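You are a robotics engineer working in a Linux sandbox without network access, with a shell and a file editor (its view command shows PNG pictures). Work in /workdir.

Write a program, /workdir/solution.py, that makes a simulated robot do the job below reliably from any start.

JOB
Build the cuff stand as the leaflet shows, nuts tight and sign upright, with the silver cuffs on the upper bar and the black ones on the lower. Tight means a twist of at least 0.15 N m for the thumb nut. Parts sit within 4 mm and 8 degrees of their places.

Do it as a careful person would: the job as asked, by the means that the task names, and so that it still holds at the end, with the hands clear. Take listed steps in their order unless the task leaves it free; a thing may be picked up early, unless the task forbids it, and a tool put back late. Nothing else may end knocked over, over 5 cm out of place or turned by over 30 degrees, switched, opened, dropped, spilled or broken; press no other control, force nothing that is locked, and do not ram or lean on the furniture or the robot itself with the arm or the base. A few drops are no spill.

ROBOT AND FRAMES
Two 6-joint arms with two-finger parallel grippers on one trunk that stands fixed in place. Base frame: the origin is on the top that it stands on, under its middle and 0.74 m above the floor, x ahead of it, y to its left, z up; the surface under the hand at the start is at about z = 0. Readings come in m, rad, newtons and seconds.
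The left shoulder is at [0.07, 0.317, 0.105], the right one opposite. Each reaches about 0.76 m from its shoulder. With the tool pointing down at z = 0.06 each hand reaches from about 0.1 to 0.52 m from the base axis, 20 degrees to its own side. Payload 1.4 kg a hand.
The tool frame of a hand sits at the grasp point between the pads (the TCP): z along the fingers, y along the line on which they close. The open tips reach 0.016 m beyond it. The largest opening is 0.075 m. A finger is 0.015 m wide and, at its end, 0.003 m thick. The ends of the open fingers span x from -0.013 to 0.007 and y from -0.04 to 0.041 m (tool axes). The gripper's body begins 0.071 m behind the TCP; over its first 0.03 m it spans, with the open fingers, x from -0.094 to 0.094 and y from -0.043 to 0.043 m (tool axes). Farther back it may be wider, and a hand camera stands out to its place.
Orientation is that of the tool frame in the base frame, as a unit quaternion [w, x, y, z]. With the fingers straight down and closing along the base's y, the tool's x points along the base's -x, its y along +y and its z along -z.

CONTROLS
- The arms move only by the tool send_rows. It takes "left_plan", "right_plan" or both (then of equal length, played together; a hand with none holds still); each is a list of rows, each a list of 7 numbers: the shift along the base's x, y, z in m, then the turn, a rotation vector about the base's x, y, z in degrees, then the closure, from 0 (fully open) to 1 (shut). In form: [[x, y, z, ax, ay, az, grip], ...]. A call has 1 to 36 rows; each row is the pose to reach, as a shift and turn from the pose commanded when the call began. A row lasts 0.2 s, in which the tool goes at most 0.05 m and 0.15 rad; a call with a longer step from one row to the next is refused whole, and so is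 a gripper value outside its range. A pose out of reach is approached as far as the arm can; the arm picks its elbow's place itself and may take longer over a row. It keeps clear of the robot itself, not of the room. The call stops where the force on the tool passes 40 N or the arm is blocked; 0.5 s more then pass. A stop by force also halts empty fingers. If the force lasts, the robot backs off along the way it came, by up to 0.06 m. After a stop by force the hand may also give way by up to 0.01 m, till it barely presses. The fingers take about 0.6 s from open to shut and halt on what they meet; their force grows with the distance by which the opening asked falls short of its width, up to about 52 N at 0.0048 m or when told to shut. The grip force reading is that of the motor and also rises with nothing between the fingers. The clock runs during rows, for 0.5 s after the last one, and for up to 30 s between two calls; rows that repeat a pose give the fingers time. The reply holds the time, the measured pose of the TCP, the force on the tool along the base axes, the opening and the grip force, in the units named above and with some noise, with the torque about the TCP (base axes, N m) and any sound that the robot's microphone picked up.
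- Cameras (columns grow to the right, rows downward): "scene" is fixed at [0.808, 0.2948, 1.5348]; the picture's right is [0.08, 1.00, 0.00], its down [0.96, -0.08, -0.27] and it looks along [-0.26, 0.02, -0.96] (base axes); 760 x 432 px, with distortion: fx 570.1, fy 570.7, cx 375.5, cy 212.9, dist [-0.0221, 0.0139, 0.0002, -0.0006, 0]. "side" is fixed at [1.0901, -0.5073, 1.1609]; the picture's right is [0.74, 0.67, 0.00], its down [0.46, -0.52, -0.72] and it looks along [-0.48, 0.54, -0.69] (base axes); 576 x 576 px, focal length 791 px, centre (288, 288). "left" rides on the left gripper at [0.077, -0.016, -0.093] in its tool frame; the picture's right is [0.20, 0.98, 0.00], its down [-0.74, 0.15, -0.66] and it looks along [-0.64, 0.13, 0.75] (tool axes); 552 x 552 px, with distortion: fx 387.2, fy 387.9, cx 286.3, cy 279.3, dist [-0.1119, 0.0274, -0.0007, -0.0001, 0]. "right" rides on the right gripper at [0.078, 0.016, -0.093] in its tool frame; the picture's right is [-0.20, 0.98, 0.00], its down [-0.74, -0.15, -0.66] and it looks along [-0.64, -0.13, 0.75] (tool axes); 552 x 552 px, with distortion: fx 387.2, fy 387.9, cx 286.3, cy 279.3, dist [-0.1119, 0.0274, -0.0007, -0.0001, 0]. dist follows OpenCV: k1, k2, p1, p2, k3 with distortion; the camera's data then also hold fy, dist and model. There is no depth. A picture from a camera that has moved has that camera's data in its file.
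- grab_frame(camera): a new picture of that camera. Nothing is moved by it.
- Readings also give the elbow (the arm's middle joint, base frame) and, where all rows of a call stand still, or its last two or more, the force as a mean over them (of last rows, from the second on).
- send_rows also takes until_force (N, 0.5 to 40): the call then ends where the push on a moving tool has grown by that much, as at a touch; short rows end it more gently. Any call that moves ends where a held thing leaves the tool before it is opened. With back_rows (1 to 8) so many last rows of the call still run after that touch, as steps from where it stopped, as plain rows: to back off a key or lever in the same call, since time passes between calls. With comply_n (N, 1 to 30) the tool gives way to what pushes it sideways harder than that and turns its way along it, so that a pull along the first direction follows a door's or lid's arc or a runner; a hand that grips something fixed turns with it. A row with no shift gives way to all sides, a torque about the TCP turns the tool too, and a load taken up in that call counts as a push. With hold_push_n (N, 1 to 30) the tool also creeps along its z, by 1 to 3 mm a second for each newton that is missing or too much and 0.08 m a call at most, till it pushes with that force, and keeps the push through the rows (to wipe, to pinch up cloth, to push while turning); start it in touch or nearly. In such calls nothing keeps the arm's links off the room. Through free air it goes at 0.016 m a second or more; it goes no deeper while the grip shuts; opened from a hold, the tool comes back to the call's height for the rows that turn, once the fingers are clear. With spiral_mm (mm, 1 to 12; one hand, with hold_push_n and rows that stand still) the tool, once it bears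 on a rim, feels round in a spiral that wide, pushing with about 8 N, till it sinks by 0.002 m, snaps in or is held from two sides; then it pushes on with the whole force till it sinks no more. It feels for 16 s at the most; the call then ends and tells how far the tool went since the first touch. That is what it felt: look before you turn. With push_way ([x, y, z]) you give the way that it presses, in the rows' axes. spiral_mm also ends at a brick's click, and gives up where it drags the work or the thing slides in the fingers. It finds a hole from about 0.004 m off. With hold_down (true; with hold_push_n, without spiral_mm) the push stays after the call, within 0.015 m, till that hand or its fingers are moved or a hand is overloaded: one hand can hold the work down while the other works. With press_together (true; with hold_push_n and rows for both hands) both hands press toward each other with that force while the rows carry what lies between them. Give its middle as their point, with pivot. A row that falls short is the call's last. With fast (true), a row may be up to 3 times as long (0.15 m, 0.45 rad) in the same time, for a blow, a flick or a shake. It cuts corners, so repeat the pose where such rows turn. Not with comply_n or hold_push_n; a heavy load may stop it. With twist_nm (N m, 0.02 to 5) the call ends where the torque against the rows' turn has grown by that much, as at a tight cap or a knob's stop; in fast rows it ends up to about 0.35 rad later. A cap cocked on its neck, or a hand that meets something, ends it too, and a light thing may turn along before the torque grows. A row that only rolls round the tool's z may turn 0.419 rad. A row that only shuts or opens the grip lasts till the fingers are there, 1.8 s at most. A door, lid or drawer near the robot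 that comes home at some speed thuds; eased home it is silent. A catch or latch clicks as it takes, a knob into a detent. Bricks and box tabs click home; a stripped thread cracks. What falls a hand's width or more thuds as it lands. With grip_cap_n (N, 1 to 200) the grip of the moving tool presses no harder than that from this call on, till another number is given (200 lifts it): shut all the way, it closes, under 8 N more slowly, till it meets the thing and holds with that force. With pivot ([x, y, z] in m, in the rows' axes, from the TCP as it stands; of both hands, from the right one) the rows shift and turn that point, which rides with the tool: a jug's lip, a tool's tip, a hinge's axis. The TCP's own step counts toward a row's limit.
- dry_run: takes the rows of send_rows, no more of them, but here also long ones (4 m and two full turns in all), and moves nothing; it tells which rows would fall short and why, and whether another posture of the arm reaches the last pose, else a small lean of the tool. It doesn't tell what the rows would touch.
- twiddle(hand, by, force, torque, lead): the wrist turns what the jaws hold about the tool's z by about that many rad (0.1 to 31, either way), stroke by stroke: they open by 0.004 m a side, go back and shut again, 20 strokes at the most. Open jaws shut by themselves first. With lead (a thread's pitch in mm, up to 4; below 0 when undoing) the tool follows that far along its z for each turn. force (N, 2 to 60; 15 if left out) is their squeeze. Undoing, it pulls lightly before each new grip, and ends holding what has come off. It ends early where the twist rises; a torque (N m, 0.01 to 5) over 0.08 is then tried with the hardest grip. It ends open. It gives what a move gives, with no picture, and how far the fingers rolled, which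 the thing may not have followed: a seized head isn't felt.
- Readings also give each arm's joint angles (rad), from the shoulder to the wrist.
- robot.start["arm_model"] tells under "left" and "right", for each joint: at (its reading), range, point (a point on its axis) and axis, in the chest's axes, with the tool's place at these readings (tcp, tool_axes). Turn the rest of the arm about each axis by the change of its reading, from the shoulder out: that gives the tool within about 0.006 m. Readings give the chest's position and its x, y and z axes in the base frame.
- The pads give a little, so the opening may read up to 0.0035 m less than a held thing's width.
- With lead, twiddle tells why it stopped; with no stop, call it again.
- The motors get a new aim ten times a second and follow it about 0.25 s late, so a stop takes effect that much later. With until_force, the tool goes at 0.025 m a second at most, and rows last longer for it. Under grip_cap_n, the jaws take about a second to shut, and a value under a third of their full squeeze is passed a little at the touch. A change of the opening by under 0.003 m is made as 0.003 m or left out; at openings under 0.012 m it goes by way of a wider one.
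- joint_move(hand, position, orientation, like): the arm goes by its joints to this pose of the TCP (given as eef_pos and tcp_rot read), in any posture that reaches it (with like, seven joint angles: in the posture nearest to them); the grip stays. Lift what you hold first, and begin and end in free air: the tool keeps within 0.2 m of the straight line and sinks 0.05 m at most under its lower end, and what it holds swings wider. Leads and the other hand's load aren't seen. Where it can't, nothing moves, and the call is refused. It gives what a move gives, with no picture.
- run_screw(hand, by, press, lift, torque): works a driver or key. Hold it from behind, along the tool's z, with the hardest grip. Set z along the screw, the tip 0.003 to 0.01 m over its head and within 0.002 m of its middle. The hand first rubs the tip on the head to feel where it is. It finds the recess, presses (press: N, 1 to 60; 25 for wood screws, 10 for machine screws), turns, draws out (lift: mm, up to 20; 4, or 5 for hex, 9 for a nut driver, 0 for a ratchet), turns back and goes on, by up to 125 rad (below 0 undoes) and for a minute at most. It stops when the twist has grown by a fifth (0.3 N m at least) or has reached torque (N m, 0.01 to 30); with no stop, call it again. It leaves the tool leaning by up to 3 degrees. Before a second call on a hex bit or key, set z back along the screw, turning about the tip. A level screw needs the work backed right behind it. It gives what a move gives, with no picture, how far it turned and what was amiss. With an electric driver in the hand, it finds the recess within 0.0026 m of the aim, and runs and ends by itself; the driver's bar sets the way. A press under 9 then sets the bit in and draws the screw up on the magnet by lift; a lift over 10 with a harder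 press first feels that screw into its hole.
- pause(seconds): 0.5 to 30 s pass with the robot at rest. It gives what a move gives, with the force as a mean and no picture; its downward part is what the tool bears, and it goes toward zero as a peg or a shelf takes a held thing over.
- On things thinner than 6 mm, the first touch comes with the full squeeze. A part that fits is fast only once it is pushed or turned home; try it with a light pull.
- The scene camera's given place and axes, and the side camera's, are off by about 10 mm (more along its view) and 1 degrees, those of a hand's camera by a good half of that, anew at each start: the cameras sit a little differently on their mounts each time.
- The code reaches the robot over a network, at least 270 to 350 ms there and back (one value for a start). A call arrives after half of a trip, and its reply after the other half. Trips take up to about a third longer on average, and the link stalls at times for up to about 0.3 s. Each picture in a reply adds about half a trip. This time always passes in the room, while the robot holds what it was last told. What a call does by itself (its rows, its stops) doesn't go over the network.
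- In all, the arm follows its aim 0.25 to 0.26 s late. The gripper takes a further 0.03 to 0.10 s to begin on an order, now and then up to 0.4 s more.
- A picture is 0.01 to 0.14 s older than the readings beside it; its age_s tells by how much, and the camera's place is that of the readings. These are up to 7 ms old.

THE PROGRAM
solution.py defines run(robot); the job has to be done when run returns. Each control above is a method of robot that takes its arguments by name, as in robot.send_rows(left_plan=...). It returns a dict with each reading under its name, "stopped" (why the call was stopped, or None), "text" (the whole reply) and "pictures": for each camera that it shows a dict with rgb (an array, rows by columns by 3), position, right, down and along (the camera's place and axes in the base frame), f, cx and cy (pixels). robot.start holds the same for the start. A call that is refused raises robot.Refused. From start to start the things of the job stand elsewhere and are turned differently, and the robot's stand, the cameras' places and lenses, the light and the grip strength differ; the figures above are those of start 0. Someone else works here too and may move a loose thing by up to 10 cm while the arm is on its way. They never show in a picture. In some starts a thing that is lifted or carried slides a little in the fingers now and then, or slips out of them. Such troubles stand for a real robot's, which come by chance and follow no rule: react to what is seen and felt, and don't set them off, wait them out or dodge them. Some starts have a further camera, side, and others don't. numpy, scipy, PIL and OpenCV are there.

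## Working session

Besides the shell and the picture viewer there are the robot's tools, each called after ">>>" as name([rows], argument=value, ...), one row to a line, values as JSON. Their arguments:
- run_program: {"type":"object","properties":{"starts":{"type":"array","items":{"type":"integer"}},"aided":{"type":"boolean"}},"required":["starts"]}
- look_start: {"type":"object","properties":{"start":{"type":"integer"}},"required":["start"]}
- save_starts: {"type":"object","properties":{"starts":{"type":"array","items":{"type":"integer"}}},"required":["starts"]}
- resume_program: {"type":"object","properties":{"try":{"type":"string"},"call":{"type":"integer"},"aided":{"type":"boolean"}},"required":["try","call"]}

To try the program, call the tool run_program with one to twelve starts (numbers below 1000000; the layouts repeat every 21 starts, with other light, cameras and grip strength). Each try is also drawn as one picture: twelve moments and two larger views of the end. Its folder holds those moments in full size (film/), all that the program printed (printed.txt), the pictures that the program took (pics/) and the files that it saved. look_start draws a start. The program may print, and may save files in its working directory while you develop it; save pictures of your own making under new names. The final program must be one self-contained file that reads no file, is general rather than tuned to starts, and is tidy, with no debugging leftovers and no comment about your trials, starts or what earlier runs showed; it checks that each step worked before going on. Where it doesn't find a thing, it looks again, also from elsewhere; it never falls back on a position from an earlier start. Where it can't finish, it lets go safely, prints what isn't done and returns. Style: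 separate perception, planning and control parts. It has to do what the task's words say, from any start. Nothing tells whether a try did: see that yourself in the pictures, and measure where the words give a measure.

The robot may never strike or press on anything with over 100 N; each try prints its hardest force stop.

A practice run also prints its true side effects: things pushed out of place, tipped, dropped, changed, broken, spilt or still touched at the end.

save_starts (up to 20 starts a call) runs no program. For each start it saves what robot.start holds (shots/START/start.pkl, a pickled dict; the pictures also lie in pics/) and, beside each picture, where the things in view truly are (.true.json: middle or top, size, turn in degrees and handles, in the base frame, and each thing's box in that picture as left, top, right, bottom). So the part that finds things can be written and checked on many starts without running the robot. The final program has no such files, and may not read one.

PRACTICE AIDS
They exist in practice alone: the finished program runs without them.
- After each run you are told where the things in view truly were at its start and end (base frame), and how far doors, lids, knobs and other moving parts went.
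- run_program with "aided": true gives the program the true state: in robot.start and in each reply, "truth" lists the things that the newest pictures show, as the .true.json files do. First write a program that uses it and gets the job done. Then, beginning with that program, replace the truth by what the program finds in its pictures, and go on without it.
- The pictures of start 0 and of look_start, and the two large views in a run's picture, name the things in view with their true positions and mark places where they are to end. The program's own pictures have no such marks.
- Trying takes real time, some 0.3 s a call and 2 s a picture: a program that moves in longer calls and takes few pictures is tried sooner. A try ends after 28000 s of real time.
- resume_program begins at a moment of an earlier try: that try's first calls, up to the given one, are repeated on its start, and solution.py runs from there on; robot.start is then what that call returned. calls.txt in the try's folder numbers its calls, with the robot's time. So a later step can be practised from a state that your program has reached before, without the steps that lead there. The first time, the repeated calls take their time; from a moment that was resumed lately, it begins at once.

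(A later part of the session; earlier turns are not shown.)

```bash
cd /workdir && cat src/f_planning.py
```

```text
from e3_finding import *  # dev


# ----------------------------------------------------------------------------------------------
# Planning: what is in the way, how to hold a part, where to look from, and how to get there
# ----------------------------------------------------------------------------------------------

Grasp = namedtuple('Grasp', 'T width opening cost')
Plan = namedtuple('Plan', 'cost grasp way')
NO_PLAN = Plan(np.inf, None, None)
JOINT_REACH = np.array([0.45, 0.45, 0.35, 0.25, 0.2, 0.13])
BACK_OFF, LIFT, LET_GO, STROKE_STEP = 0.045, 0.035, 0.009, 6 * DEG
HOLE_OPENING, HOLE_GRIP = 0.069, (TALL_Y - SHORT_Y - HOLE) * MM
OVER_THINGS = 0.085


class Room:
    """The things that the arm has to keep clear of. A lenient room is for checking a move that is under way."""

    def __init__(self, belief, placed, lenient=False):
        self.belief, self.arm, self.stand, self.placed = belief, belief.arm, belief.stand, placed
        self.least = (0.0, -1.5 * MM, 1 * MM) if lenient else (2 * DEG, 0.7 * MM, 4 * MM)
        self.solids = [(solid, inverse(T), carry(T, solid.corners).min(0), carry(T, solid.corners).max(0))
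                       for shape, T in placed for solid in shape.solids]

    def plus(self, placed):
        return Room(self.belief, self.placed + placed)

    def gaps(self, centres, radii, horizon=0.04):
        """For each set of balls, its least distance from anything, the table included."""
        low, high = (centres - radii[:, None]).min(1) - horizon, (centres + radii[:, None]).max(1) + horizon
        gaps = np.minimum(low[:, 2] + horizon, horizon)
        for solid, back, least, most in self.solids:
            near = ((low < most) & (high > least)).all(1)
            if near.any():
                gaps[near] = np.minimum(gaps[near], (solid.distance(carry(back, centres[near])) - radii).min(1))
        return gaps

    def side_gaps(self, kind, poses):
        """For a part lying at each pose, its least distance from the things around it."""
        raised = Room(self.belief, [(shape, shift(z=1) @ T) for shape, T in self.placed if shape is not BOARD.shape])
        return raised.gaps(carry(shift(z=1) @ poses, kind.balls[:, :3]), kind.balls[:, 3])

    def clearances(self, postures, openings, held=None):
        """How far the fingers, and how far all the rest, are from touching anything; and how high the hand is."""
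        tools = self.stand @ self.arm.forward(postures)
        links, thick = self.arm.link_balls(postures)
        links = carry(self.stand, links)
        riders = PALM_BALLS if held is None else np.vstack([PALM_BALLS, held])
        centres, fingers = carry(tools, riders[:, :3]), carry(tools, opened_fingers(openings))
        outer = slice(len(PALM_BALLS) - 3, None)
        own = np.linalg.norm(centres[:, outer, None] - links[:, None, :14], axis=-1) - riders[outer, 3:] - thick[:14]
        rest = np.min([self.gaps(centres, riders[:, 3]), self.gaps(links[:, 3:], thick[3:]), own.min((1, 2)) + 0.01,
                       self.arm.own_gap(postures - self.belief.errors[0]) - 3 * MM], axis=0)
        height = np.minimum((centres[..., 2] - riders[:, 3]).min(1), fingers[..., 2].min(1))
        return self.gaps(fingers, FINGER_BALLS[:, 3]), rest, height

    def postures(self, tools):
        return self.arm.backward(inverse(self.stand) @ tools)

    def joint_strain(self, moves):
        """For each row of tool poses, a cost of coming near the joints' ends."""
        room = self.arm.room(self.postures(moves)).min(-1)
        return np.where(room > self.least[0], 2 * np.exp(-np.abs(room) / (5 * DEG)), np.inf)

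    def space_strain(self, moves, openings):
        """For each row of tool poses, a cost of coming near things."""
        count, length = moves.shape[:2]
        gaps = self.clearances(self.postures(moves).reshape(-1, 6), np.repeat(openings, length))
        fingers, rest, _ = (gap.reshape(count, length).min(1) for gap in gaps)
        strain = 2 * np.exp(-np.maximum(fingers, 0) / (2 * MM)) + 4 * np.exp(-np.maximum(rest, 0) / (6 * MM))
        return np.where((fingers > self.least[1]) & (rest > self.least[2]), strain, np.inf)

    def hides(self, point, eyes):
        """For each eye, whether something stands between it and the point."""
        line = point + (eyes - point)[:, None] * np.linspace(0.25, 0.9, 14)[:, None]
        return self.gaps(line, np.zeros(14)) < 0.006


def cheapest(floors, extra, enough=12, batch=60):
    """Costs floors + extra(indices), worked out only for the likeliest candidates; else infinite."""
    costs = np.full(len(floors), np.inf)
    order = np.argsort(floors)[:min(np.isfinite(floors).sum(), 4000)]
    for first in range(0, len(order), batch):
        chosen = order[first:first + batch]
        if (costs <= floors[chosen[0]] + (first > 500) * 10).sum() >= enough:
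            break
        costs[chosen] = floors[chosen] + extra(chosen)
    return costs


def best_of(plans):
    """The cheapest of some pairs of a plan and the part that it is for."""
    return min(plans, key=lambda pair: pair[0].cost, default=(NO_PLAN, None))


def taking(tools):
    """The poses on the way to each grasp and up from it."""
    return np.stack([tools @ shift(z=-BACK_OFF), tools @ shift(z=-BACK_OFF / 2), tools @ shift(z=-0.01), tools,
                     shift(z=LIFT) @ tools], axis=-3)


def leaving(way, grasps):
    """The poses that bring a part along its way with each grasp, and the hand back from its end."""
    tools = np.array(way) @ grasps[..., None, :, :]
    return np.concatenate([tools, tools[..., -1:, :, :] @ shifts(z=[-12, -35])], axis=-3)


def view_strain(kind, grasps):
    """For each grasp, a cost of the part's lower end being at the picture's edge, or the part close to the lens."""
    eyes = grasps @ CAMERA_MOUNT
    rays = unit(kind.shape.corners[:, 2].min() * Z - eyes[:, :3, 3])
    aside = np.arccos((rays * eyes[:, :3, 2]).sum(1))
    return (np.maximum(aside - 26 * DEG, 0) / (8 * DEG)) ** 2 + 5 * np.exp(-kind.shape.distance(eyes[:, :3, 3]) / 0.025)


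def imagined(base):
    """For each step on a base at that pose: its ways, and the shapes that stand by then."""
    places, built = {'base': base}, [(BASE.shape, base)]
    for step in LEAFLET:
        way = places[step.seat] @ step.way
        yield step, [way @ twin for twin in step.kind.twins], built
        places[step.name], built = way[-1], built + [(step.kind.shape, way[-1])]


class Router:
    """Grows a tree of postures from each end till the two meet. Near the ends it needs less margin and height."""
    RAISED = np.array([0, -0.35, 1.35, 0.9, np.pi / 2, 0])

    def __init__(self, room, start, goal, opening, held, margin, height):
        self.room, self.ends, self.opening, self.held = room, np.array([start, goal]), opening, held
        self.margins, self.slopes = np.array([margin, height]), np.array([7.5 * margin, 0.4])
        self.end_gaps = np.minimum(self.gaps(self.ends), self.margins) - [1 * MM, 8 * MM]

    def gaps(self, postures):
        fingers, rest, height = self.room.clearances(postures, np.full(len(postures), self.opening), self.held)
        return np.c_[np.minimum(fingers, rest), height]

    def advance(self, a, b):
        """How far one gets going straight from a to b: b itself, a posture on the way, or None."""
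        postures = np.linspace(a, b, int(np.abs(b - a) @ JOINT_REACH / 0.012) + 2)
        away = np.linalg.norm((postures[:, None] - self.ends) * JOINT_REACH, axis=2, keepdims=True)
        needed = np.minimum(self.margins, (self.end_gaps + self.slopes * away).min(1))
        for first in range(0, len(postures), 24):
            blocked = np.flatnonzero((self.gaps(postures[first:first + 24]) < needed[first:first + 24]).any(1))
            if len(blocked):
                return postures[first + blocked[0] - 2] if first + blocked[0] > 3 else None
        return b

    def guess(self, random, end, width):
        """A posture to try: the end's pose backed off and lifted, or one between the ends and raised."""
        while True:
            if random.random() < 0.35:
                T = self.room.arm.forward(end) @ shift(z=-0.1 * random.random())
                posture = self.room.arm.backward(shift(z=0.12 * random.random()) @ T)
            else:
                posture = end + random.choice([0, 0.25, 0.5]) * (self.ends.sum(0) - 2 * end)
                posture = posture + random.random() * (self.RAISED - posture) * [0, 1, 1, 1, 0.6, 0.3]
            posture = posture + random.standard_normal(6) * random.random() * width / JOINT_REACH
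            if self.room.arm.room(posture) > 4 * DEG:
                return posture

    def escape(self, random, end):
        """Small steps from a cramped end, each to where there is more room and the arm is more nearly raised."""
        path = [end]
        while len(path) < 25:
            steps = path[-1] + np.vstack([np.zeros(6), 0.012 * unit(random.standard_normal((150, 6))) / JOINT_REACH])
            gaps, to_go = self.gaps(steps)[:, 0], np.linalg.norm(((steps - self.RAISED) * JOINT_REACH)[:, 1:], axis=1)
            best = np.argmax(gaps - 0.4 * to_go + 0.1 * np.minimum(self.room.arm.room(steps) - 5 * DEG, 0))
            if best == 0 or gaps[0] > 0.039:
                break
            path.append(steps[best])

    def search(self, random, tries):
        trees = [[[end]] for end in self.ends]

        def grow(tree, aim):
            path = min(tree, key=lambda path: np.linalg.norm((path[-1] - aim) * JOINT_REACH))
            reached = self.advance(path[-1], aim)
            if reached is not None:
                tree.append([*path, reached])
            return reached

        if grow(trees[0], trees[1][0][0]) is trees[1][0][0]:
            return self.ends[1:]
        for k in range(tries):
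            reached = grow(trees[k % 2], self.guess(random, self.ends[k % 2], 0.02 + 0.1 * k / tries))
            if reached is not None and grow(trees[1 - k % 2], reached) is reached:
                return self.shortened(trees[0][-1] + trees[1][-1][-2::-1])
        return None

    def shortened(self, path):
        kept = [0]
        while kept[-1] < len(path) - 1:
            here = kept[-1]
            kept.append(next((k for k in range(len(path) - 1, here + 1, -1)
                              if self.advance(path[here], path[k]) is path[k]), here + 1))
        return np.array(path)[kept[1:]]


class Planner:
    def __init__(self, belief):
        self.belief, self.arm = belief, belief.arm
        self.random = np.random.default_rng(1)
        self.pools = {}

    def margin(self):
        """The clearance to keep on the way, which is wider as long as the arm's errors are unknown."""
        belief = self.belief
        doubt = belief.spot_doubt(belief.hand, belief.base) if belief.base.state == SURE else 1.0
        return min(0.018 + 1.5 * doubt, 0.039)

    def room(self, *leave_out, lenient=False):
        belief = self.belief
        placed = [(body.kind.shape, belief.where(body)) for body in belief.things()
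                  if body.parent is not belief.hand and body not in leave_out]
        return Room(belief, belief.fixtures() + placed, lenient)

    def pool(self, kind, rough=False):
        """Many grasps of a part in which only the pads come near it."""
        if (kind, rough) not in self.pools:
            tools, widths, costs = kind.grasps(self.random, 12000 if rough else 6000, rough)
            openings = np.minimum(widths + self.random.choice([9, 14, 20], len(widths)) * MM, FULL_OPENING)
            fingers = kind.shape.distance(carry(tools, opened_fingers(widths + 4 * MM))) - FINGER_BALLS[:, 3]
            palm = (kind.shape.distance(carry(tools, PALM_BALLS[:, :3])) - PALM_BALLS[:, 3]).min(1)
            costs = costs + 4 * np.exp(-np.abs(palm) / (4 * MM)) + 2 * np.exp(-(openings - widths) / (6 * MM))
            good = (fingers.min(1) > 1 * MM) & (palm > 3 * MM)
            if kind.rest is not None and not rough:
                ups = np.unique(np.round([(kind.rest @ twin)[2] for twin in kind.twins], 5), axis=0)
                balls = np.concatenate([opened_fingers(openings), np.tile(PALM_BALLS[:, :3], (len(tools), 1, 1))], 1)
                balls, radii = carry(tools, balls), np.r_[FINGER_BALLS[:, 3], PALM_BALLS[:, 3] + 5 * MM]
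                good &= np.max([(balls @ up[:3] + up[3] - radii).min(1) for up in ups], axis=0) > 1.5 * MM
            costs = costs + view_strain(kind, tools) * (0.3 if rough else 1)
            self.pools[kind, rough] = Grasp(tools[good], widths[good], openings[good], costs[good])
        return self.pools[kind, rough]

    def transfer(self, kind, start, ways, room):
        """The best plan to take a part at start and bring it along one of the ways."""
        pool, ways = self.pool(kind), np.array(ways)
        takes = taking(start @ pool.T)
        usable = np.flatnonzero(np.isfinite(room.joint_strain(takes)))
        usable = self.random.permutation(usable)[:20000 // len(ways)]
        leaves = np.array([leaving(way, pool.T[usable]) for way in ways])
        floors = pool.cost[usable] + room.joint_strain(takes[usable]) + room.joint_strain(leaves)

        def extra(chosen):
            way, k = np.unravel_index(chosen, floors.shape)
            strain = room.space_strain(takes[usable[k]], pool.opening[usable[k]])
            go = np.isfinite(strain)
            if go.any():
                strain[go] += room.space_strain(leaves[way[go], k[go]], pool.width[usable[k[go]]] + LET_GO)
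            return strain

        costs = cheapest(floors.ravel(), extra, 3)
        if not np.isfinite(costs).any():
            return NO_PLAN
        way, k = np.unravel_index(costs.argmin(), floors.shape)
        return Plan(costs.min(), Grasp(*(field[usable[k]] for field in pool)), ways[way])

    def can_take(self, body, grasp):
        room, moves = self.room(body, lenient=True), taking(self.belief.where(body) @ grasp.T)[None]
        return np.isfinite(room.joint_strain(moves)[0]) and np.isfinite(room.space_strain(moves, [grasp.opening])[0])

    def way_for(self, body, ways):
        """The best of the ways for the part as it sits in the fingers."""
        room, moves = self.room(lenient=True), np.array([leaving(way, inverse(body.T)) for way in ways])
        openings = np.full(len(moves), min(self.belief.opening + LET_GO, FULL_OPENING))
        costs = cheapest(room.joint_strain(moves), lambda k: room.space_strain(moves[k], openings[k]), 1)
        if not np.isfinite(costs).any():
            raise Trouble(f'there is no way for the {body.name} as it sits in the fingers')
        return ways[costs.argmin()]

    def way_down(self, kind, grasp, rests, room):
        """The best plan to lay a part down at one of the rests: level, or else as little askew as the grasp allows."""
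        best, twins = NO_PLAN, np.array(kind.twins)
        for stance in (pose(), *kind.askew):
            stance = shift(z=-carry(kind.rest @ stance, kind.shape.points)[:, 2].min()) @ stance
            penalty = 8 * apart(pose(), stance)[1]
            upright = twins[np.argsort((kind.rest @ stance @ twins @ grasp.T)[:, 2, 2])[:2]]
            ends = (rests[:, None] @ inverse(kind.rest) @ pose(stance[:3, 3]) @ kind.rest
                    @ pose(axes=stance[:3, :3]) @ upright).reshape(-1, 4, 4)
            if len(ends) and penalty < best.cost:
                moves = taking(ends @ grasp.T)
                costs = penalty + cheapest(room.joint_strain(moves), lambda k: room.space_strain(
                    moves[k], np.full(len(k), min(grasp.width + LET_GO, FULL_OPENING))), 1)
                if costs.min() < best.cost:
                    best = Plan(costs.min(), grasp, np.array([shift(z=LIFT), pose()]) @ ends[costs.argmin()])
        return best

    def lay_down(self, body, grasp):
        """A way to a free place for the part in the fingers."""
        room = self.room(lenient=True)
        plan = self.way_down(body.kind, grasp._replace(T=inverse(body.T)), self.free_rests(body.kind, room), room)
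        if not plan.grasp:
            raise Trouble(f'there is no free place for the {body.name}')
        return plan.way

    def rescue(self, body, later):
        """A plan that brings a part which is hard to get at to a place that is free in the later room."""
        pool, rests = self.pool(body.kind, rough=True), self.free_rests(body.kind, later, 120)
        indices, costs = self.best_grasps(pool, taking(body.T @ pool.T)[None], pool.opening, self.room(body), 60)
        plans = [self.way_down(body.kind, Grasp(*(field[k] for field in pool)), rests, later) for k in indices[::3]]
        return min((plan._replace(cost=plan.cost + cost) for plan, cost in zip(plans, costs[::3])),
                   key=lambda plan: plan.cost, default=NO_PLAN)

    def best_grasps(self, pool, moves, openings, room, count=40):
        """The pool's indices that serve best for one of the stacks of moves, and their costs."""
        floors = pool.cost + room.joint_strain(moves)
        floors = floors + self.random.random(floors.shape)
        flat, openings = moves.reshape(-1, *moves.shape[2:]), np.tile(openings, len(moves))
        costs = cheapest(floors.ravel(), lambda k: room.space_strain(flat[k], openings[k]), 2 * count)
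        costs = costs.reshape(floors.shape).min(0)
        best = np.argsort(costs)[:min(count, np.isfinite(costs).sum())]
        return best, costs[best]

    def free_rests(self, kind, room, count=250):
        """Poses in which a part could lie on a free, handy place of the board."""
        board, tries = self.belief.board.T, 25 * count
        spots = board @ shifts(self.random.uniform(-400, 400, tries), self.random.uniform(-150, 150, tries))
        rests = spots @ turns(Z, self.random.uniform(-np.pi, np.pi, tries)) @ kind.rest
        corners = carry(inverse(board) @ rests, kind.shape.corners)
        reach = np.linalg.norm(rests[:, :2, 3] - self.arm.foot[:2], axis=1)
        rests = rests[(np.abs(corners[..., :2]) < [0.405, 0.155]).all((1, 2)) & (reach > 0.17) & (reach < 0.46)]
        return rests[room.side_gaps(kind, rests) > 0.018][:count]

    def from_rest(self, kind, indices, costs):
        """For these grasps of the pool, the twins with which they come from above at a part that lies."""
        twins = np.array(kind.twins)
        which, twin = np.nonzero((kind.rest @ twins @ self.pool(kind).T[indices, None])[..., 2, 2] < -0.5)
        keep = self.random.permutation(len(which))[:120]
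        return indices[which[keep]], twins[twin[keep]], costs[which[keep]]

    def regrasp(self, kind, start, ways, room, later):
        """A plan that lays a part down where, in the later room, it can be taken anew for one of the ways."""
        pool, rests = self.pool(kind), self.free_rests(kind, later)
        ways = np.array(ways)[self.random.permutation(len(ways))[:6]]
        sides = [self.from_rest(kind, *self.best_grasps(pool, moves, openings, around, 80)) for moves, openings, around in (
            (taking(start @ pool.T)[None], pool.opening, room),
            (np.array([leaving(way, pool.T) for way in ways]), pool.width + LET_GO, later))]
        best = NO_PLAN
        if not (len(rests) and all(len(indices) for indices, _, _ in sides)):
            return best
        moves = [taking(rests[:, None] @ twins @ pool.T[indices]) for indices, twins, _ in sides]
        floors = [costs + room.joint_strain(move) for (_, _, costs), move in zip(sides, moves)]
        for k in np.argsort(floors[0].min(1) + floors[1].min(1))[:40]:
            first, last = (cheapest(floor[k], lambda i: around.space_strain(move[k, i], pool.opening[indices[i]]), 1, 20)
                           for (indices, _, _), move, floor, around in zip(sides, moves, floors, (room, later)))
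            if first.min() + last.min() < best.cost:
                index, twin, _ = (field[first.argmin()] for field in sides[0])
                way = np.array([shift(z=LIFT) @ rests[k] @ twin, rests[k] @ twin])
                best = Plan(first.min() + last.min(), Grasp(*(field[index] for field in pool)), way)
        return best

    def take_strain(self, body, room):
        """How hard it is to pick up a part, going by its tenth best grasp."""
        pool = self.pool(body.kind)
        costs = self.best_grasps(pool, taking(body.T @ pool.T)[None], pool.opening, room, 10)[1]
        return costs[-1] if len(costs) == 10 else np.inf

    def stand_strain(self, base):
        """Builds the stand in thought on a base at that pose: how hard the hardest steps would be."""
        bare = self.room(*(body for body in self.belief.things() if body.kind not in (BOARD, HOLDER)))
        costs = []
        for step, ways, built in imagined(base):
            if step.kind not in (SIGN, NUT):
                pool = self.pool(step.kind)
                moves = np.array([leaving(way, pool.T) for way in ways])
                found = self.best_grasps(pool, moves, pool.width + LET_GO, bare.plus(built), 20)[1]
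                costs.append(found[-1] if len(found) == 20 else 10)
        return np.linalg.norm(costs)

    def handy(self, base):
        """Whether the stand can be built with ease on a base at that pose."""
        out = base[:3, 3] - self.belief.foot.T[:3, 3]
        skew = abs(wrap(heading(base[:3, 1]) - heading(out)))
        return (0.215 < np.hypot(*out[:2]) < 0.375 and -60 * DEG < heading(out) < 40 * DEG
                and 15 * DEG < skew < 73 * DEG and self.stand_strain(base) < 10)

    def base_move(self, count=6000):
        """A plan that brings the base to a handy place, slot toward the arm."""
        belief, random = self.belief, self.random
        start, board = belief.base.T, belief.board.T
        room, foot = self.room(belief.base), belief.foot.T[:3, 3]
        bearing, reach = random.uniform(-55, 35, count) * DEG, random.uniform(0.23, 0.36, count)
        skew = random.choice([-1, 1], count) * random.uniform(20, 68, count) * DEG
        goals = turns(Z, bearing + skew - np.pi / 2)
        goals[:, :3, 3] = np.c_[foot[:2] + reach[:, None] * np.c_[np.cos(bearing), np.sin(bearing)],
                                np.full(count, BOARD_TOP + BASE_HEIGHT)]
        over = (np.abs(carry(inverse(board) @ goals, BASE.shape.corners)[..., :2]) - [0.42, 0.17]).max((1, 2))
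        gaps = room.side_gaps(BASE, goals)
        costs = (((np.abs(skew) - 48 * DEG) / (18 * DEG)) ** 2 + ((reach - 0.3) / 0.05) ** 2 + np.maximum(over, 0) / 0.02
                 + np.linalg.norm(goals[:, :2, 3] - start[:2, 3], axis=1) / 0.15 + 3 * np.exp(-np.abs(gaps) / 0.015))
        order = [k for k in np.argsort(costs) if gaps[k] > 0.008 and over[k] < 0.04]
        plans = []
        for k in order[:400]:
            if any(apart(goals[k], plan.way[-1])[0] < 0.03 and apart(goals[k], plan.way[-1])[1] < 0.2 for plan in plans):
                continue
            plan = self.base_carry(start, goals[k], room)
            if plan.grasp:
                plans.append(plan._replace(cost=plan.cost + costs[k] + self.stand_strain(goals[k])))
                if len(plans) == 4:
                    break
        return min(plans, key=lambda plan: plan.cost, default=NO_PLAN)

    def base_carry(self, start, goal, room):
        """The lowest way for the base, held with a fingertip in each of its holes."""
        best, shares = NO_PLAN, np.linspace(0, 1, 17)
        twist = wrap(heading(goal[:3, 0]) - heading(start[:3, 0]))
        for angle in (twist, twist - np.copysign(2 * np.pi, twist)):
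            path = turns(Z, heading(start[:3, 0]) + shares * angle)
            path[:, :3, 3] = goal[:3, 3] + (1 - shares[:, None]) * (start[:3, 3] - goal[:3, 3]) * [1, 1, 0]
            for grasp, shallow in BASE.hole_grasps:
                for lift in (0.015, 0.03, 0.065, 0.08):
                    way = np.array([start, *(shift(z=lift) @ path), goal])
                    tools = np.array([shift(z=0.03) @ start, *way, shift(z=0.03) @ goal])[None] @ grasp
                    cost = room.joint_strain(tools)[0] + lift / 0.03 + shallow
                    if cost < best.cost and room.gaps(carry(way[1:-1], BASE.balls[:, :3]), BASE.balls[:, 3]).min() > 0.01:
                        cost += room.space_strain(tools, [HOLE_OPENING])[0]
                        if cost < best.cost:
                            best = Plan(cost, Grasp(grasp, HOLE_GRIP, HOLE_OPENING, 0), way)
        return best

    def base_drag(self):
        """A plan that drags the base a little toward the middle of the arm's reach, shut fingertips in one hole."""
        start, room, best = self.belief.base.T, self.room(self.belief.base), NO_PLAN
        for bearing, length in itertools.product(np.arange(-180, 180, 15) * DEG, (0.03, 0.045, 0.06)):
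            way = shifts(*np.outer([np.cos(bearing), np.sin(bearing), 0], np.linspace(0, length, 4) / MM)) @ start
            gap = room.side_gaps(BASE, way[1:]).min()
            reach = np.linalg.norm((way[-1] - self.belief.foot.T)[:2, 3])
            for hook in BASE.hooks if gap > 0.006 else []:
                tools = np.array([shift(z=0.03) @ start, *way])[None] @ hook
                cost = abs(reach - 0.27) / 0.01 + 4 * np.exp(-gap / 0.01) + room.joint_strain(tools)[0]
                if cost < best.cost:
                    cost += room.space_strain(tools, [0.0])[0]
                    best = Plan(cost, Grasp(hook, 0, 0, 0), way) if cost < best.cost else best
        if not best.grasp:
            raise Trouble('there is no way to move the base')
        return best

    def nut_stroke(self, nut):
        """The widest clockwise swing of the tool about a nut's centre, and where to come in and out."""
        post, best = nut.parent, []
        bar = self.belief.where(post) @ shift(z=(post.kind.body + BAR_WIDTH / 2) * MM)
        room = self.room(nut).plus([(BAR.shape, bar @ turn(Z, angle * DEG)) for angle in (-9, 5)])
        heights = post.kind.body + BAR_WIDTH + NUT_HEIGHT / 2 + np.array([1, THREAD])
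        centres = shifts(*(carry(self.belief.where(post), heights[:, None] * Z * MM) / MM).T)
        swing = turns(Z, np.arange(2 * np.pi, -2 * np.pi, -STROKE_STEP))
        for tilt in (0, 15, 25, 32, 38, 44):
            tools = swing @ shift(z=0.0035) @ turn(Y, (180 - tilt) * DEG) @ shift(x=0.0003, z=-0.01)
            moves = centres @ tools[:, None]
            good = room.joint_strain(moves) < 1
            good[good] = room.space_strain(moves[good], np.full(good.sum(), 0.036)) < 2.5
            ends = np.flatnonzero(np.diff(np.r_[0, good, 0])).reshape(-1, 2)
            for first, last in ends:
                if min(last - first, 24) > len(best) + 2:
                    spare = max(last - first - 24, 0) // 2
                    best = tools[first + spare:last - spare]
        if len(best) < 5:
            raise Trouble('no room to turn the nut')
        return best, room.joint_strain(centres @ best[:, None] @ shift(z=-0.03)).argmin()

    def viewpoint(self, point, near, distance, target=None, held=None, count=900):
        """A posture close to near in which the hand camera sees the point past the fingertips."""
        random, room = self.random, self.room()
        tools = (turns(Z, random.uniform(-np.pi, np.pi, count)) @ turns(Y, random.uniform(-70, 15, count) * DEG)
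                 @ turn(Y, np.pi))
        rays = unit(np.c_[random.uniform(-0.1, 0.15, count), random.uniform(-0.42, -0.22, count), np.ones(count)])
        ranges = distance * random.uniform(0.9, 1.5, count)
        seen = carry(self.belief.camera.T, rays * ranges[:, None])
        tools[:, :3, 3] = point - np.einsum('nij,nj->ni', tools[:, :3, :3], seen)
        postures, eyes = room.postures(tools), (tools @ self.belief.camera.T)[:, :3, 3]
        floors = (room.joint_strain(tools[:, None]) + 2 * ranges / distance + 2 * (1 - unit(eyes - point)[:, 2])
                  + 5 * np.linalg.norm((np.nan_to_num(postures) - near) * JOINT_REACH, axis=1))
        others, margin = self.room(target), self.margin()

        def extra(k):
            fingers, rest, height = room.clearances(postures[k], np.full(len(k), self.belief.opening), held)
            clear = (np.minimum(fingers, rest) > margin) & (height > OVER_THINGS + margin / 2)
            return np.where(clear, 3.0 * others.hides(point, eyes[k]), np.inf)

        costs = cheapest(floors, extra, 1)
        if not np.isfinite(costs).any():
            raise Trouble('there is no place to look from')
        return postures[costs.argmin()]

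    def route(self, start, goal, opening, held=None):
        """Postures that lead from start to goal: high up and well clear of everything, where there is room."""
        room, wide = self.room(), self.margin()
        router = Router(room, start, goal, opening, held, wide, OVER_THINGS)
        corners = router.search(self.random, 100)
        if corners is not None:
            return corners
        out, into = (router.escape(self.random, end) for end in (start, goal))
        for margin, height, tries in ((wide, OVER_THINGS, 100), (0.7 * wide, 0, 200), (0.4 * wide, 0, 400)):
            corners = Router(room, out[-1], into[-1], opening, held, margin, height).search(self.random, tries)
            if corners is not None:
                return Router(room, start, goal, opening, held, 0.75 * wide, height).shortened(
                    [*out, *corners[:-1], *into[::-1]])
        raise Trouble('there is no free way for the arm')
```

```bash
cd /workdir && cat dev/drv.py dev/x3.py dev/x5.py dev/ed.py dev/use.sh; cat dev/sim.py | head -150
```

```text
"""dev only: runs the job with checkpoints, overlays and a judge"""
import os; os.environ['OMP_NUM_THREADS']=os.environ['OPENBLAS_NUM_THREADS']='1'
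from aid import *
from i_job import *
import glob,traceback,i_job,io
cv2.setNumThreads(1)
class Counter:
    def __init__(s,robot,n=0): s.r=robot; s.n=n; s.start=robot.start; s.Refused=robot.Refused; s.truth=[]; s.time=robot.start.get('time',0)
    def __getattr__(s,name):
        def f(**k):
            s.n+=1; out=getattr(s.r,name)(**k); s.last=name; s.time=out.get('time',s.time)
            if out.get('truth'): s.truth=out['truth']
            return out
        return f
NAMES={v:k for k,v in KINDS.items()}
class Pk(pickle.Pickler):
    def persistent_id(s,o):
        if isinstance(o,Counter): return 'robot'
        if isinstance(o,Kind): return NAMES[o]
        if isinstance(o,(Picture,Shape)): return 'none'
class Un(pickle.Unpickler):
    def persistent_load(s,k): return s.robot if k=='robot' else KINDS.get(k)
def save(job,robot,tag,done):
    job.hand.play([job.hand.target]); h=job.hand; pools,job.planner.pools=job.planner.pools,{}
    h.reply={k:v for k,v in h.reply.items() if k not in('pictures','truth')}
    f=io.BytesIO(); Pk(f).dump(job); job.planner.pools=pools
    pickle.dump(dict(tag=tag,n=robot.n,time=h.reply['time'],pos=h.reply['left_eef_pos'],done=done,job=f.getvalue()),open('cp_%04d.pkl'%robot.n,'wb'))
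    print('== CHECKPOINT',tag,'call',robot.n,'t',h.reply['time'],'cpu %.0f'%time.process_time(),flush=True)
def unpack(st,robot=None):
    u=Un(io.BytesIO(st['job'])); u.robot=robot; return u.load()
def load(raw):
    t=raw.start['time']
    for f in sorted(glob.glob('/workdir/runs/*_start%d/cp_*.pkl'%start_no()))[::-1]:
        st=pickle.load(open(f,'rb'))
        if abs(st['time']-t)<3 and np.abs(np.subtract(st['pos'],raw.start['left_eef_pos'])).max()<.004: break
    else: raise SystemExit('no checkpoint for t=%s'%t)
    print('resumed',f,st['tag']); robot=Counter(raw,st['n']); return robot,unpack(st,robot),st['done']
def start_no(): return int(os.getcwd().split('start')[-1].split('_')[0])
def overlays(job,robot):
    b=job.belief; snap=Eyes.snap; see=Eyes.see; cur={}
    def snap2(s):
        snap(s); cur.update(n=robot.n,items={}); print('    PIC',robot.n)
    def see2(s,body,*a,**k):
        r=see(s,body,*a,**k); cur['items'][body]=r
        rec=[(x.name,NAMES[x.kind],b.between(b.camera,x).T,cur['items'].get(x)) for x in b.things()]
        pickle.dump(dict(things=rec,opening=b.opening,camera=b.camera.T,world=b.where(b.camera),truth=robot.truth),open('v_%03d.pkl'%cur['n'],'wb')); return r
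    Eyes.snap=snap2; Eyes.see=see2
def survey_errors(job):
    from p1 import layout
    L=layout(start_no()%21); b=job.belief; out=[]
    for x in b.things():
        c=[T for k,T in L if KINDS[k] is x.kind]
        if not c: continue
        W=b.where(x); T=min(c,key=lambda T:apart(T,W)[0]); a=min(apart(T@t,W)[1] for t in x.kind.twins)/DEG
        out.append('%s %s %.0f'%(NAMES[x.kind],np.round((W-T)[:3,3]*1000).astype(int),a))
    print('SURVEY',' | '.join(out))
def judge(things):
    """errors of the parts against the base, from a truth list: (verdict, text)"""
    by=lambda n:[t for t in things if t['name']==n]
    if not by('stand base'): return False,'no base in view'
    B=by('stand base')[0]; T=pose(B['centre'])@turn(Z,B['yaw']*DEG)@shift(z=.013); loc=lambda t:carry(inverse(T),t['centre'])*1000
    if by('cream sign') and loc(by('cream sign')[0])[1]>0: T=T@turn(Z,np.pi)
    yaw=lambda t:wrap(t['yaw']-B['yaw'],180)
    lo,hi=SHORT_BODY+23,TALL_BODY+23
    want=[('sign','cream sign',(0,SLOT_Y,13)),('lbar','velvet bar',(0,SHORT_Y,lo)),('ubar','velvet bar',(0,TALL_Y,hi)),('lnut','thumb nut',(0,SHORT_Y,lo+29.1)),('unut','thumb nut',(0,TALL_Y,hi+29.1))]
    want+=[(k,n,(s*56,y,z-5)) for k,n,y,z in(('S','silver cuff',TALL_Y,hi),('B','black polish cuff',SHORT_Y,lo)) for s in(1,-1)]
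    ok,txt=True,[]
    for k,n,p in want:
        if not by(n): txt.append(k+'?'); continue
        t=min(by(n),key=lambda t:np.linalg.norm(loc(t)-p)); d=loc(t)-p; e=np.linalg.norm(d); y=0 if 'nut' in k else yaw(t); ti=min(t['tilt']%180,180-t['tilt']%180) if k not in 'SB' else t['tilt']
        if e>30 and len(by(n))<2 and k!='sign': txt.append(k+'?'); continue
        bad=e>4 or abs(y)>8 or ti>8; ok&=not bad
        txt.append('%s%s(%.1f %.1f %.1f|%.0f %.0f)'%('!' if bad else '',k,*d,y,ti))
    return ok,' '.join(txt)
def main(raw,last=None):
    out=sys.stdout; sys.stdout=open('log.txt','w',buffering=1)
    if raw.start.get('time',0)>1: robot,job,done=load(raw)
    else: robot=Counter(raw); job=Job(robot); done=[]
    overlays(job,robot); res='DONE'
    try:
        for name,f in job.steps():
            if name in done: continue
            print('==== STEP',name,flush=True)
            if not job.attempt(name,f): res='FAILED at '+name; break
            if name=='finding the parts': survey_errors(job)
            done.append(name); save(job,robot,name,done)
            if name==last: break
        if not last: job.attempt('withdrawing',job.withdraw)
    except Exception: traceback.print_exc(file=sys.stdout); res='CRASH '+traceback.format_exc()[-200:]
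    robot.grab_frame(camera='scene'); pickle.dump(robot.truth,open('end.pkl','wb')); v=judge(robot.truth) if robot.truth and not last else ('','')
    n=sum(l.startswith('a_geometry.Trouble') for l in open('log.txt'))
    print('END',res,*v); print(res,'troubles',n,v[0],file=out)
from drv import *
def run(raw): main(raw)
from drv import *
def run(raw): main(raw,'sign')
def sub(p,*pairs):
    p='/workdir/src/'+p; s=open(p).read()
    for a,b in pairs:
        assert s.count(a)==1,(p,a,s.count(a)); s=s.replace(a,b)
    open(p,'w').write(s)
def between(p,a,b,new):
    p='/workdir/src/'+p; s=open(p).read(); assert s.count(a)==1,(p,a,s.count(a)); i=s.index(a); j=s.index(b,i+1) if b else len(s)
    open(p,'w').write(s[:i]+new+s[j:])
#!/bin/bash
# make solution.py a stub that runs a dev script
echo "import sys; sys.path[:0]=['/workdir/src','/workdir/dev']
from $1 import run" > /workdir/solution.py
"""dev only: runs the real job code without physics or pictures, to test the planning. python3 dev/sim.py [-v] layouts..."""
import os; os.environ['OMP_NUM_THREADS']=os.environ['OPENBLAS_NUM_THREADS']='1'
from aid import *
import g_control; g_control.VERBOSE=False
from i_job import *
from p1 import layout,fill
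from truth import start
import traceback,io,contextlib
POOLS={}
def make(s,jitter=0):
    class R: pass
    r=R(); r.start=start(s%21); job=Job(r); b=job.belief; h=job.hand; job.planner.pools=POOLS
    rnd=np.random.default_rng(s); b.errors*=0; fill(b,s%21)
    if s>=21:
        job.planner.random=rnd; b.errors[0]=rnd.standard_normal(6)*b.OFFSET_DOUBT; b.foot.T=b.foot.T@shift(*rnd.standard_normal(2)*.006)
        for x in rnd.permutation([x for x in b.stock if x.kind not in(HOLDER,BASE)])[:2]:
            for _ in range(50):
                T=shift(*rnd.uniform(-.07,.07,2))@x.T; c=carry(inverse(b.board.T)@T,x.kind.shape.corners)
                if job.planner.room(x).side_gaps(x.kind,T[None])[0]>.005 and (np.abs(c[:,:2])<[.42,.17]).all(): x.T=T; break
    b.P*=1e-4
    for x in b.stock: x.state=SIGHTED
    job.t=0; job.pics=0; job.drag=None
    def play(readings,opening=None,push=0.,midway=False):
        q=np.array(readings); job.t+=.2*len(q)+.9
        if (np.minimum(q-b.arm.limits[:,0],b.arm.limits[:,1]-q)<0).any(): raise Trouble('JOINT LIMIT')
        if (b.arm.own_gap(q)<0).any(): raise Trouble('SELF')
        if opening is not None:
            h.asked_opening=opening
            b.opening=opening if opening>0 else job.width
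        h.target=b.posture=q[-1]; tight=[x for x in b.things() if x.kind is NUT and x.parent not in(None,b.hand) and apart(b.where(x),h.T)[0]<.03]
        tz=.5 if tight and tight[0].T[2,3]<(tight[0].parent.kind.body+52.2)*MM else .08
        h.reply={'left_torque':[0,0,tz],'time':job.t}
    h.play=play; job.width=.02
    class E:
        def snap(s): job.pics+=1
        def see_fingers(s): pass
        def share_in_view(s,x): return 1.
        def see(s,x,*a,**k): b.P*=1e-4; return True
        see_lying=recognise=see
    job.eyes=E(); job.scout.notice_moves=lambda:None; job.scout.search=lambda *a:None
    grab,cb,sd,db=job.grab,job.carry_base,job.screw_down,job.drag_base
    def grab2(body,grasp): job.width=grasp.width-.001; grab(body,grasp)
    def cb2(plan): job.width=plan.grasp.width; print('carry',plan.cost); cb(plan)
    def db2(plan): job.width=0; print('carry-drag',plan.cost); db(plan._replace(way=[plan.way[0],plan.way[-1]@pose(-.02*unit((inverse(plan.way[-1])@plan.way[0])[:3,3])*-1)]))
    def sd2(*a): job.width=.023; sd(*a)
    job.grab,job.carry_base,job.screw_down,job.drag_base=grab2,cb2,sd2,db2
    return job
if __name__=='__main__':
  V='-v' in sys.argv
  for s in [int(a) for a in sys.argv[1:] if a!='-v']:
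    job=make(s); b=job.belief; t0=time.time(); out=io.StringIO(); res='OK'
    with contextlib.redirect_stdout(out):
        for name,f in job.steps()[:-1]+[('out',job.withdraw)]:
            print('@'+name.replace(' ','_'))
            if not job.attempt(name,f): res='FAIL'; break
    if V: print(out.getvalue())
    W=b.base.T; v=W[:3,3]-b.arm.foot; L=out.getvalue().split('\n')
    log=' '.join(l if not l[-1].isdigit() else ' '.join(l.split()[:-1])+' %.1f'%float(l.split()[-1]) for l in L if l.startswith(('@','direct','detour','aside','carry'))).replace('direct ','').replace('detour ','/')
    for a in('@finding_the_parts ','@placing_the_base ','@making_room ',' @out'): log=log.replace(a,'')
    print(s,res,'| r %.2f brg %.0f rel %.0f'%(np.linalg.norm(v[:2]),heading(v)/DEG,wrap(heading(W[:3,1])-heading(v))/DEG),'%.0fs cpu %.0fs |'%(job.t,time.time()-t0),log,[l[20:60] for l in L if l.startswith('a_geometry.Trouble')] or '',flush=True)
```

```bash
cd /workdir && cat src/c_vision.py
```

```text
from d_parts import *  # dev


# ----------------------------------------------------------------------------------------------
# Perception: pictures, and matching a shape's edges to them
# ----------------------------------------------------------------------------------------------

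def sample(image, pixels):
    """The image's values at fractional pixels."""
    flat = np.float32(pixels).reshape(-1, 2)
    count = len(flat)
    grid = np.resize(flat, (count // 1000 + 1, 1000, 2))
    values = cv2.remap(image, grid, None, cv2.INTER_LINEAR, borderMode=cv2.BORDER_REPLICATE)
    return values.reshape(-1, *image.shape[2:])[:count].reshape(*np.shape(pixels)[:-1], *image.shape[2:])


class Picture:
    DIRECTIONS, GAMMA = 12, 2.2

    def __init__(self, data):
        self.data, self.rgb = data, np.float32(data['rgb'])
        self.size = np.array(self.rgb.shape[1::-1])
        self.focal = np.array([data['f'], data.get('fy', data['f'])])
        self.centre = np.array([data['cx'], data['cy']])
        self.lens = np.array(data.get('dist', np.zeros(5)), float)
        axes = np.array([data['right'], data['down'], data['along']]).T
        self.given_pose = pose(data['position'], Rotation.from_matrix(axes).as_matrix())
        smooth = cv2.GaussianBlur(self.rgb, (0, 0), 0.8)
        red, green, blue = np.moveaxis(smooth, 2, 0)
        total = red + green + blue + 60
        self.tones = np.dstack([np.sqrt(total / 100), 3 * (red - green) / total,
                                1.5 * (red + green - 2 * blue) / total])
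        self.slopes = [cv2.Scharr(self.tones, -1, 1 - k, k, scale=1 / 32) for k in (0, 1)]
        self.light = cv2.GaussianBlur((self.rgb / 255) ** self.GAMMA, (0, 0), 0.6)
        self.edge_maps = {}

    def beads(self):
        """The picture at half its size, bright where it shows a fine pattern and dark elsewhere."""
        disc = cv2.getStructuringElement(cv2.MORPH_ELLIPSE, (9, 9))
        grey = cv2.GaussianBlur(np.sqrt(self.rgb.mean(2) / 255), (0, 0), 0.6)
        fine = cv2.morphologyEx(grey, cv2.MORPH_CLOSE, disc) - cv2.morphologyEx(grey, cv2.MORPH_OPEN, disc)
        fine = cv2.morphologyEx(cv2.morphologyEx(fine, cv2.MORPH_CLOSE, disc), cv2.MORPH_OPEN, disc)
        return self.shrunk(0.5, np.dstack([150 + 100 * np.clip(fine / 0.05 - 0.6, 0, 1)] * 3))

    def shrunk(self, scale, rgb):
        """A smaller picture of the same camera, made from an image of this one's size."""
        (f, fy), (cx, cy) = self.focal * scale, (self.centre + 0.5) * scale - 0.5
        rgb = cv2.resize(rgb, None, fx=scale, fy=scale, interpolation=cv2.INTER_AREA)
        return Picture({**self.data, 'rgb': rgb, 'f': f, 'fy': fy, 'cx': cx, 'cy': cy})

    def project(self, points):
        """Pixels of points that are given in the camera's axes."""
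        flat = points[..., :2] / np.maximum(points[..., 2:], 1e-3)
        x, y = flat[..., :1], flat[..., 1:]
        k1, k2, p1, p2, k3 = self.lens
        r2 = np.minimum(x * x + y * y, 1.6)
        skew = np.clip(2 * (p1 * y + p2 * x), -0.01, 0.01)
        bent = flat * (1 + r2 * (k1 + r2 * (k2 + r2 * k3)) + skew) + r2 * np.array([p2, p1])
        return bent * self.focal + self.centre

    def rays(self, pixels):
        matrix = np.array([[self.focal[0], 0, self.centre[0]], [0, self.focal[1], self.centre[1]], [0, 0, 1]])
        flat = cv2.undistortPoints(np.reshape(pixels, (-1, 1, 2)).astype(float), matrix, self.lens)[:, 0]
        return np.c_[flat, np.ones(len(flat))]

    def contains(self, pixels, border=4):
        return ((pixels > border) & (pixels < self.size - 1 - border)).all(-1)

    def edge_map(self, reach):
        """For each edge direction, how near (within about reach pixels) a clear edge is: 0 to 1."""
        if reach not in self.edge_maps:
            if reach == 1:
                maps = self._thin_edges()
            else:
                maps = self.edge_map(reach // 2)
                kernel = cv2.getStructuringElement(cv2.MORPH_ELLIPSE, (reach // 2 * 2 + 1,) * 2)
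                maps = [cv2.blur(cv2.dilate(m, kernel), kernel.shape) for m in maps]
            self.edge_maps[reach] = np.array(maps)
        return self.edge_maps[reach]

    def _thin_edges(self):
        gx, gy = self.slopes
        along, across = (gx * gx - gy * gy).sum(2), 2 * (gx * gy).sum(2)
        strength = np.sqrt(np.hypot(along, across))
        angle = np.arctan2(across, along) / 2
        grid, step = np.float32(np.mgrid[:self.size[1], :self.size[0]][::-1]), (np.cos(angle), np.sin(angle))
        beside = [cv2.remap(strength, *(grid + k * np.array(step)), cv2.INTER_LINEAR) for k in (-1, 1)]
        floor = np.median(strength)
        clear = np.maximum(strength - 1.5 * floor, 0)
        clear = clear / (clear + 0.015) * (strength >= np.maximum(*beside))
        maps = [clear * np.maximum(np.cos(2 * (angle - k * np.pi / self.DIRECTIONS)), 0) ** 4
                for k in range(self.DIRECTIONS)]
        return [np.minimum(2 * cv2.GaussianBlur(np.float32(m), (0, 0), 0.9), 1) for m in maps]

    def edges_across(self, pixels, normals, reach):
        """Offset along each normal to the likeliest edge, and that edge's clearness from 0 to 1."""
        steps = np.arange(-reach - 1, reach + 1.01, 0.5)
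        tangents = normals[:, ::-1] * [1, -1]
        line = pixels[:, None] + steps[:, None] * normals[:, None]
        gx, gy = (np.mean([sample(g, line + k * tangents[:, None]) for k in (-1.2, 0, 1.2)], axis=0)
                  for g in self.slopes)
        across = np.linalg.norm(gx * normals[:, :1, None] + gy * normals[:, 1:, None], axis=2)
        along = np.linalg.norm(gx * tangents[:, :1, None] + gy * tangents[:, 1:, None], axis=2)
        before, middle, after = across[:, :-2], across[:, 1:-1], across[:, 2:]
        clear = np.maximum(middle - 1.5 * along[:, 1:-1] - 0.003, 0) * ((middle >= before) & (middle > after))
        clear = clear / (clear + 0.015)
        best = (clear * np.exp(-0.5 * (steps[1:-1] / (0.7 * reach)) ** 2)).argmax(1)
        return self._settle(pixels, normals, tangents, steps[best + 1]), clear[np.arange(len(best)), best]

    def _settle(self, pixels, normals, tangents, offsets):
        """Moves each offset to where the light changes fastest; blur does not shift that place."""
        steps = np.arange(-2.5, 2.6, 0.5)
        line = pixels[:, None] + (offsets[:, None] + steps)[..., None] * normals[:, None]
        light = np.mean([sample(self.light, line + k * tangents[:, None]) for k in (-1.2, 0, 1.2)], axis=0)
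        change = np.linalg.norm(light[:, 2:] - light[:, :-2], axis=2)
        change = np.maximum(change - 0.6 * change[:, 2:-2].max(1, keepdims=True), 0) + 1e-9
        return offsets + change @ steps[1:-1] / change.sum(1)


class Sight:
    """The edge points of a shape that show in a picture when the shape is at T (camera's axes)."""

    def __init__(self, picture, shape, T, screens):
        self.picture = picture
        shown = shape.seen_from(inverse(T)[:3, 3])
        points = carry(T, shape.points[shown])
        keep = (points[:, 2] > 0.02) & picture.contains(picture.project(points))
        for screen, S, margin in screens:
            back = inverse(S)
            keep[keep] = ~screen.blocks(carry(back, points[keep]), back[:3, 3], margin)
        shown = shown[keep]
        self.points, self.tangents = shape.points[shown], shape.tangents[shown]
        self.outward = (shape.left[shown] + shape.right[shown]) / 2
        self.move(T)

    def move(self, T):
        """Pixels, edge normals and the pixels' change with a small motion of the shape."""
        project = self.picture.project
        points = carry(T, self.points)
        self.pixels = project(points)
        gain = np.stack([(project(points + 1e-5 * axis) - self.pixels) / 1e-5 for axis in T[:3, :3].T], axis=2)
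        along = np.einsum('nij,nj->ni', gain, self.tangents)
        self.normals = unit(along[:, ::-1] * [1, -1])
        self.weights = np.linalg.norm(along, axis=1) * points[:, 2] / self.picture.focal[0]
        self.gains = np.concatenate([gain, np.cross(self.points[:, None], gain)], axis=2)

    def doubt(self, covariance):
        """How many pixels the edges may be off."""
        return np.sqrt(np.einsum('nij,jk,nik->n', self.gains, covariance, self.gains).mean())


class Match:
    """A shape's pose in the camera's axes, what the picture tells about it, and how well it fits."""

    def __init__(self, T, information=None, share=0.0, count=0):
        self.T, self.share, self.count = T, share, count
        self.information = np.zeros((6, 6)) if information is None else information


def search_edges(picture, shape, T, covariance, screens, random):
    """Coarse search: the few poses within the covariance whose edges lie best on the picture's."""
    sight = Sight(picture, shape, T, screens)
    if len(sight.points) < 8 or sight.doubt(covariance) < 1.5:
        return [T]
    pick = random.permutation(len(sight.points))[:160]
    points, normals, weights = sight.points[pick], sight.normals[pick], sight.weights[pick]
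    layer = np.round(np.arctan2(normals[:, 1], normals[:, 0]) / np.pi * picture.DIRECTIONS).astype(int)
    layer %= picture.DIRECTIONS
    weights = weights / np.sqrt(np.bincount(layer // 2)[layer // 2])
    root = np.linalg.cholesky(covariance + 1e-14 * np.eye(6))
    doubt = sight.doubt(covariance)

    def scores(draws, reach):
        motions = draws @ root.T
        turned = np.einsum('kij,nj->kni', Rotation.from_rotvec(motions[:, 3:]).as_matrix(), points)
        pixels = picture.project(carry(T, turned + motions[:, None, :3]))
        u, v = np.moveaxis(np.clip(np.round(pixels), 0, picture.size - 1).astype(int), 2, 0)
        hits = np.where(picture.contains(pixels, 0), picture.edge_map(reach)[layer, v, u], 0.2)
        return hits @ weights / weights.sum() - 0.004 * (draws ** 2).sum(1)

    reaches = [r for r in (16, 8, 4, 2, 1) if r <= max(doubt / 1.5, 2)]
    draws = 1.3 * random.standard_normal((1500, 6))
    flat = sight.gains[pick].reshape(-1, 6) @ root
    for reach in reaches:
        stride = np.linalg.cholesky(np.linalg.inv(np.eye(6) * 3 + flat.T @ flat / len(pick) / (0.5 * reach) ** 2))
        for _ in range(3):
            best = distinct(draws[np.argsort(-scores(draws, reach))], flat[::8], 0.6 * reach, 20)
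            draws = np.vstack([best, np.repeat(best, 25, 0) + random.standard_normal((25 * len(best), 6)) @ stride.T])
    best = distinct(draws[np.argsort(-scores(draws, 1))], flat[::8], 2.0, 3)
    return [nudged(T, root @ draw) for draw in best]


def distinct(draws, gains, gap, count):
    """The first draws that differ from one another by gap pixels."""
    places = draws[:400] @ gains.T
    free, chosen = np.ones(len(places), bool), []
    while free.any() and len(chosen) < count:
        chosen.append(free.argmax())
        free &= ((places - places[chosen[-1]]) ** 2).mean(1) > gap ** 2
    return draws[chosen]


def refine_edges(picture, shape, T, expected, covariance, screens):
    """Fine fit of the edges, starting at T and held lightly to the expected pose.

    A seventh unknown lets the shape swell, so that its apparent size does not count for too much."""
    prior = np.diag(np.r_[np.zeros(6), shape.swell ** -2])
    prior[:6, :6] = np.linalg.inv(covariance + 1e-14 * np.eye(6))
    for step, reach in enumerate((4, 3, 3, 2, 2, 2)):
        if step % 2 == 0:
            sight = Sight(picture, shape, T, screens)
            if len(sight.points) < 8:
                return Match(expected)
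        offsets, clear = picture.edges_across(sight.pixels, sight.normals, round(reach * shape.roughness))
        gains = np.einsum('ni,nij->nj', sight.normals, sight.gains)
        gains = np.c_[gains, (gains[:, :3] * sight.outward).sum(1)]
        worth = sight.weights * min(1.0, 25 / sight.weights.sum()) / (0.6 * shape.roughness) ** 2
        motion, pull = np.zeros(7), prior @ np.r_[motion_between(T, expected), 0]
        for _ in range(4):
            weights = worth * clear / (1 + ((offsets - gains @ motion) / (0.3 * reach * shape.roughness)) ** 2) ** 2
            information = (gains.T * weights) @ gains
            motion = np.linalg.solve(information + prior, gains.T @ (weights * offsets) + pull)
        T = nudged(T, motion)
        sight.move(T)
    hits = np.minimum(clear / 0.4, 1) * np.exp(-0.5 * ((offsets - gains @ motion) / shape.roughness) ** 2)
    shared = information[:6, 6]
    information = information[:6, :6] - np.outer(shared, shared) / (information + prior)[6, 6]
    return Match(T, information, hits @ sight.weights / sight.weights.sum(), len(hits))


def match_edges(picture, shape, expected, covariance, screens=()):
    picture = picture.beads if isinstance(shape, Ring) else picture
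    random = np.random.default_rng(0)
    prior = np.linalg.inv(covariance + 1e-14 * np.eye(6))

    def merit(match):
        off = motion_between(expected, match.T)
        return match.share - 0.004 * off @ prior @ off

    starts = search_edges(picture, shape, expected, covariance, screens, random)
    return max((refine_edges(picture, shape, T, expected, covariance, screens) for T in starts), key=merit)
```

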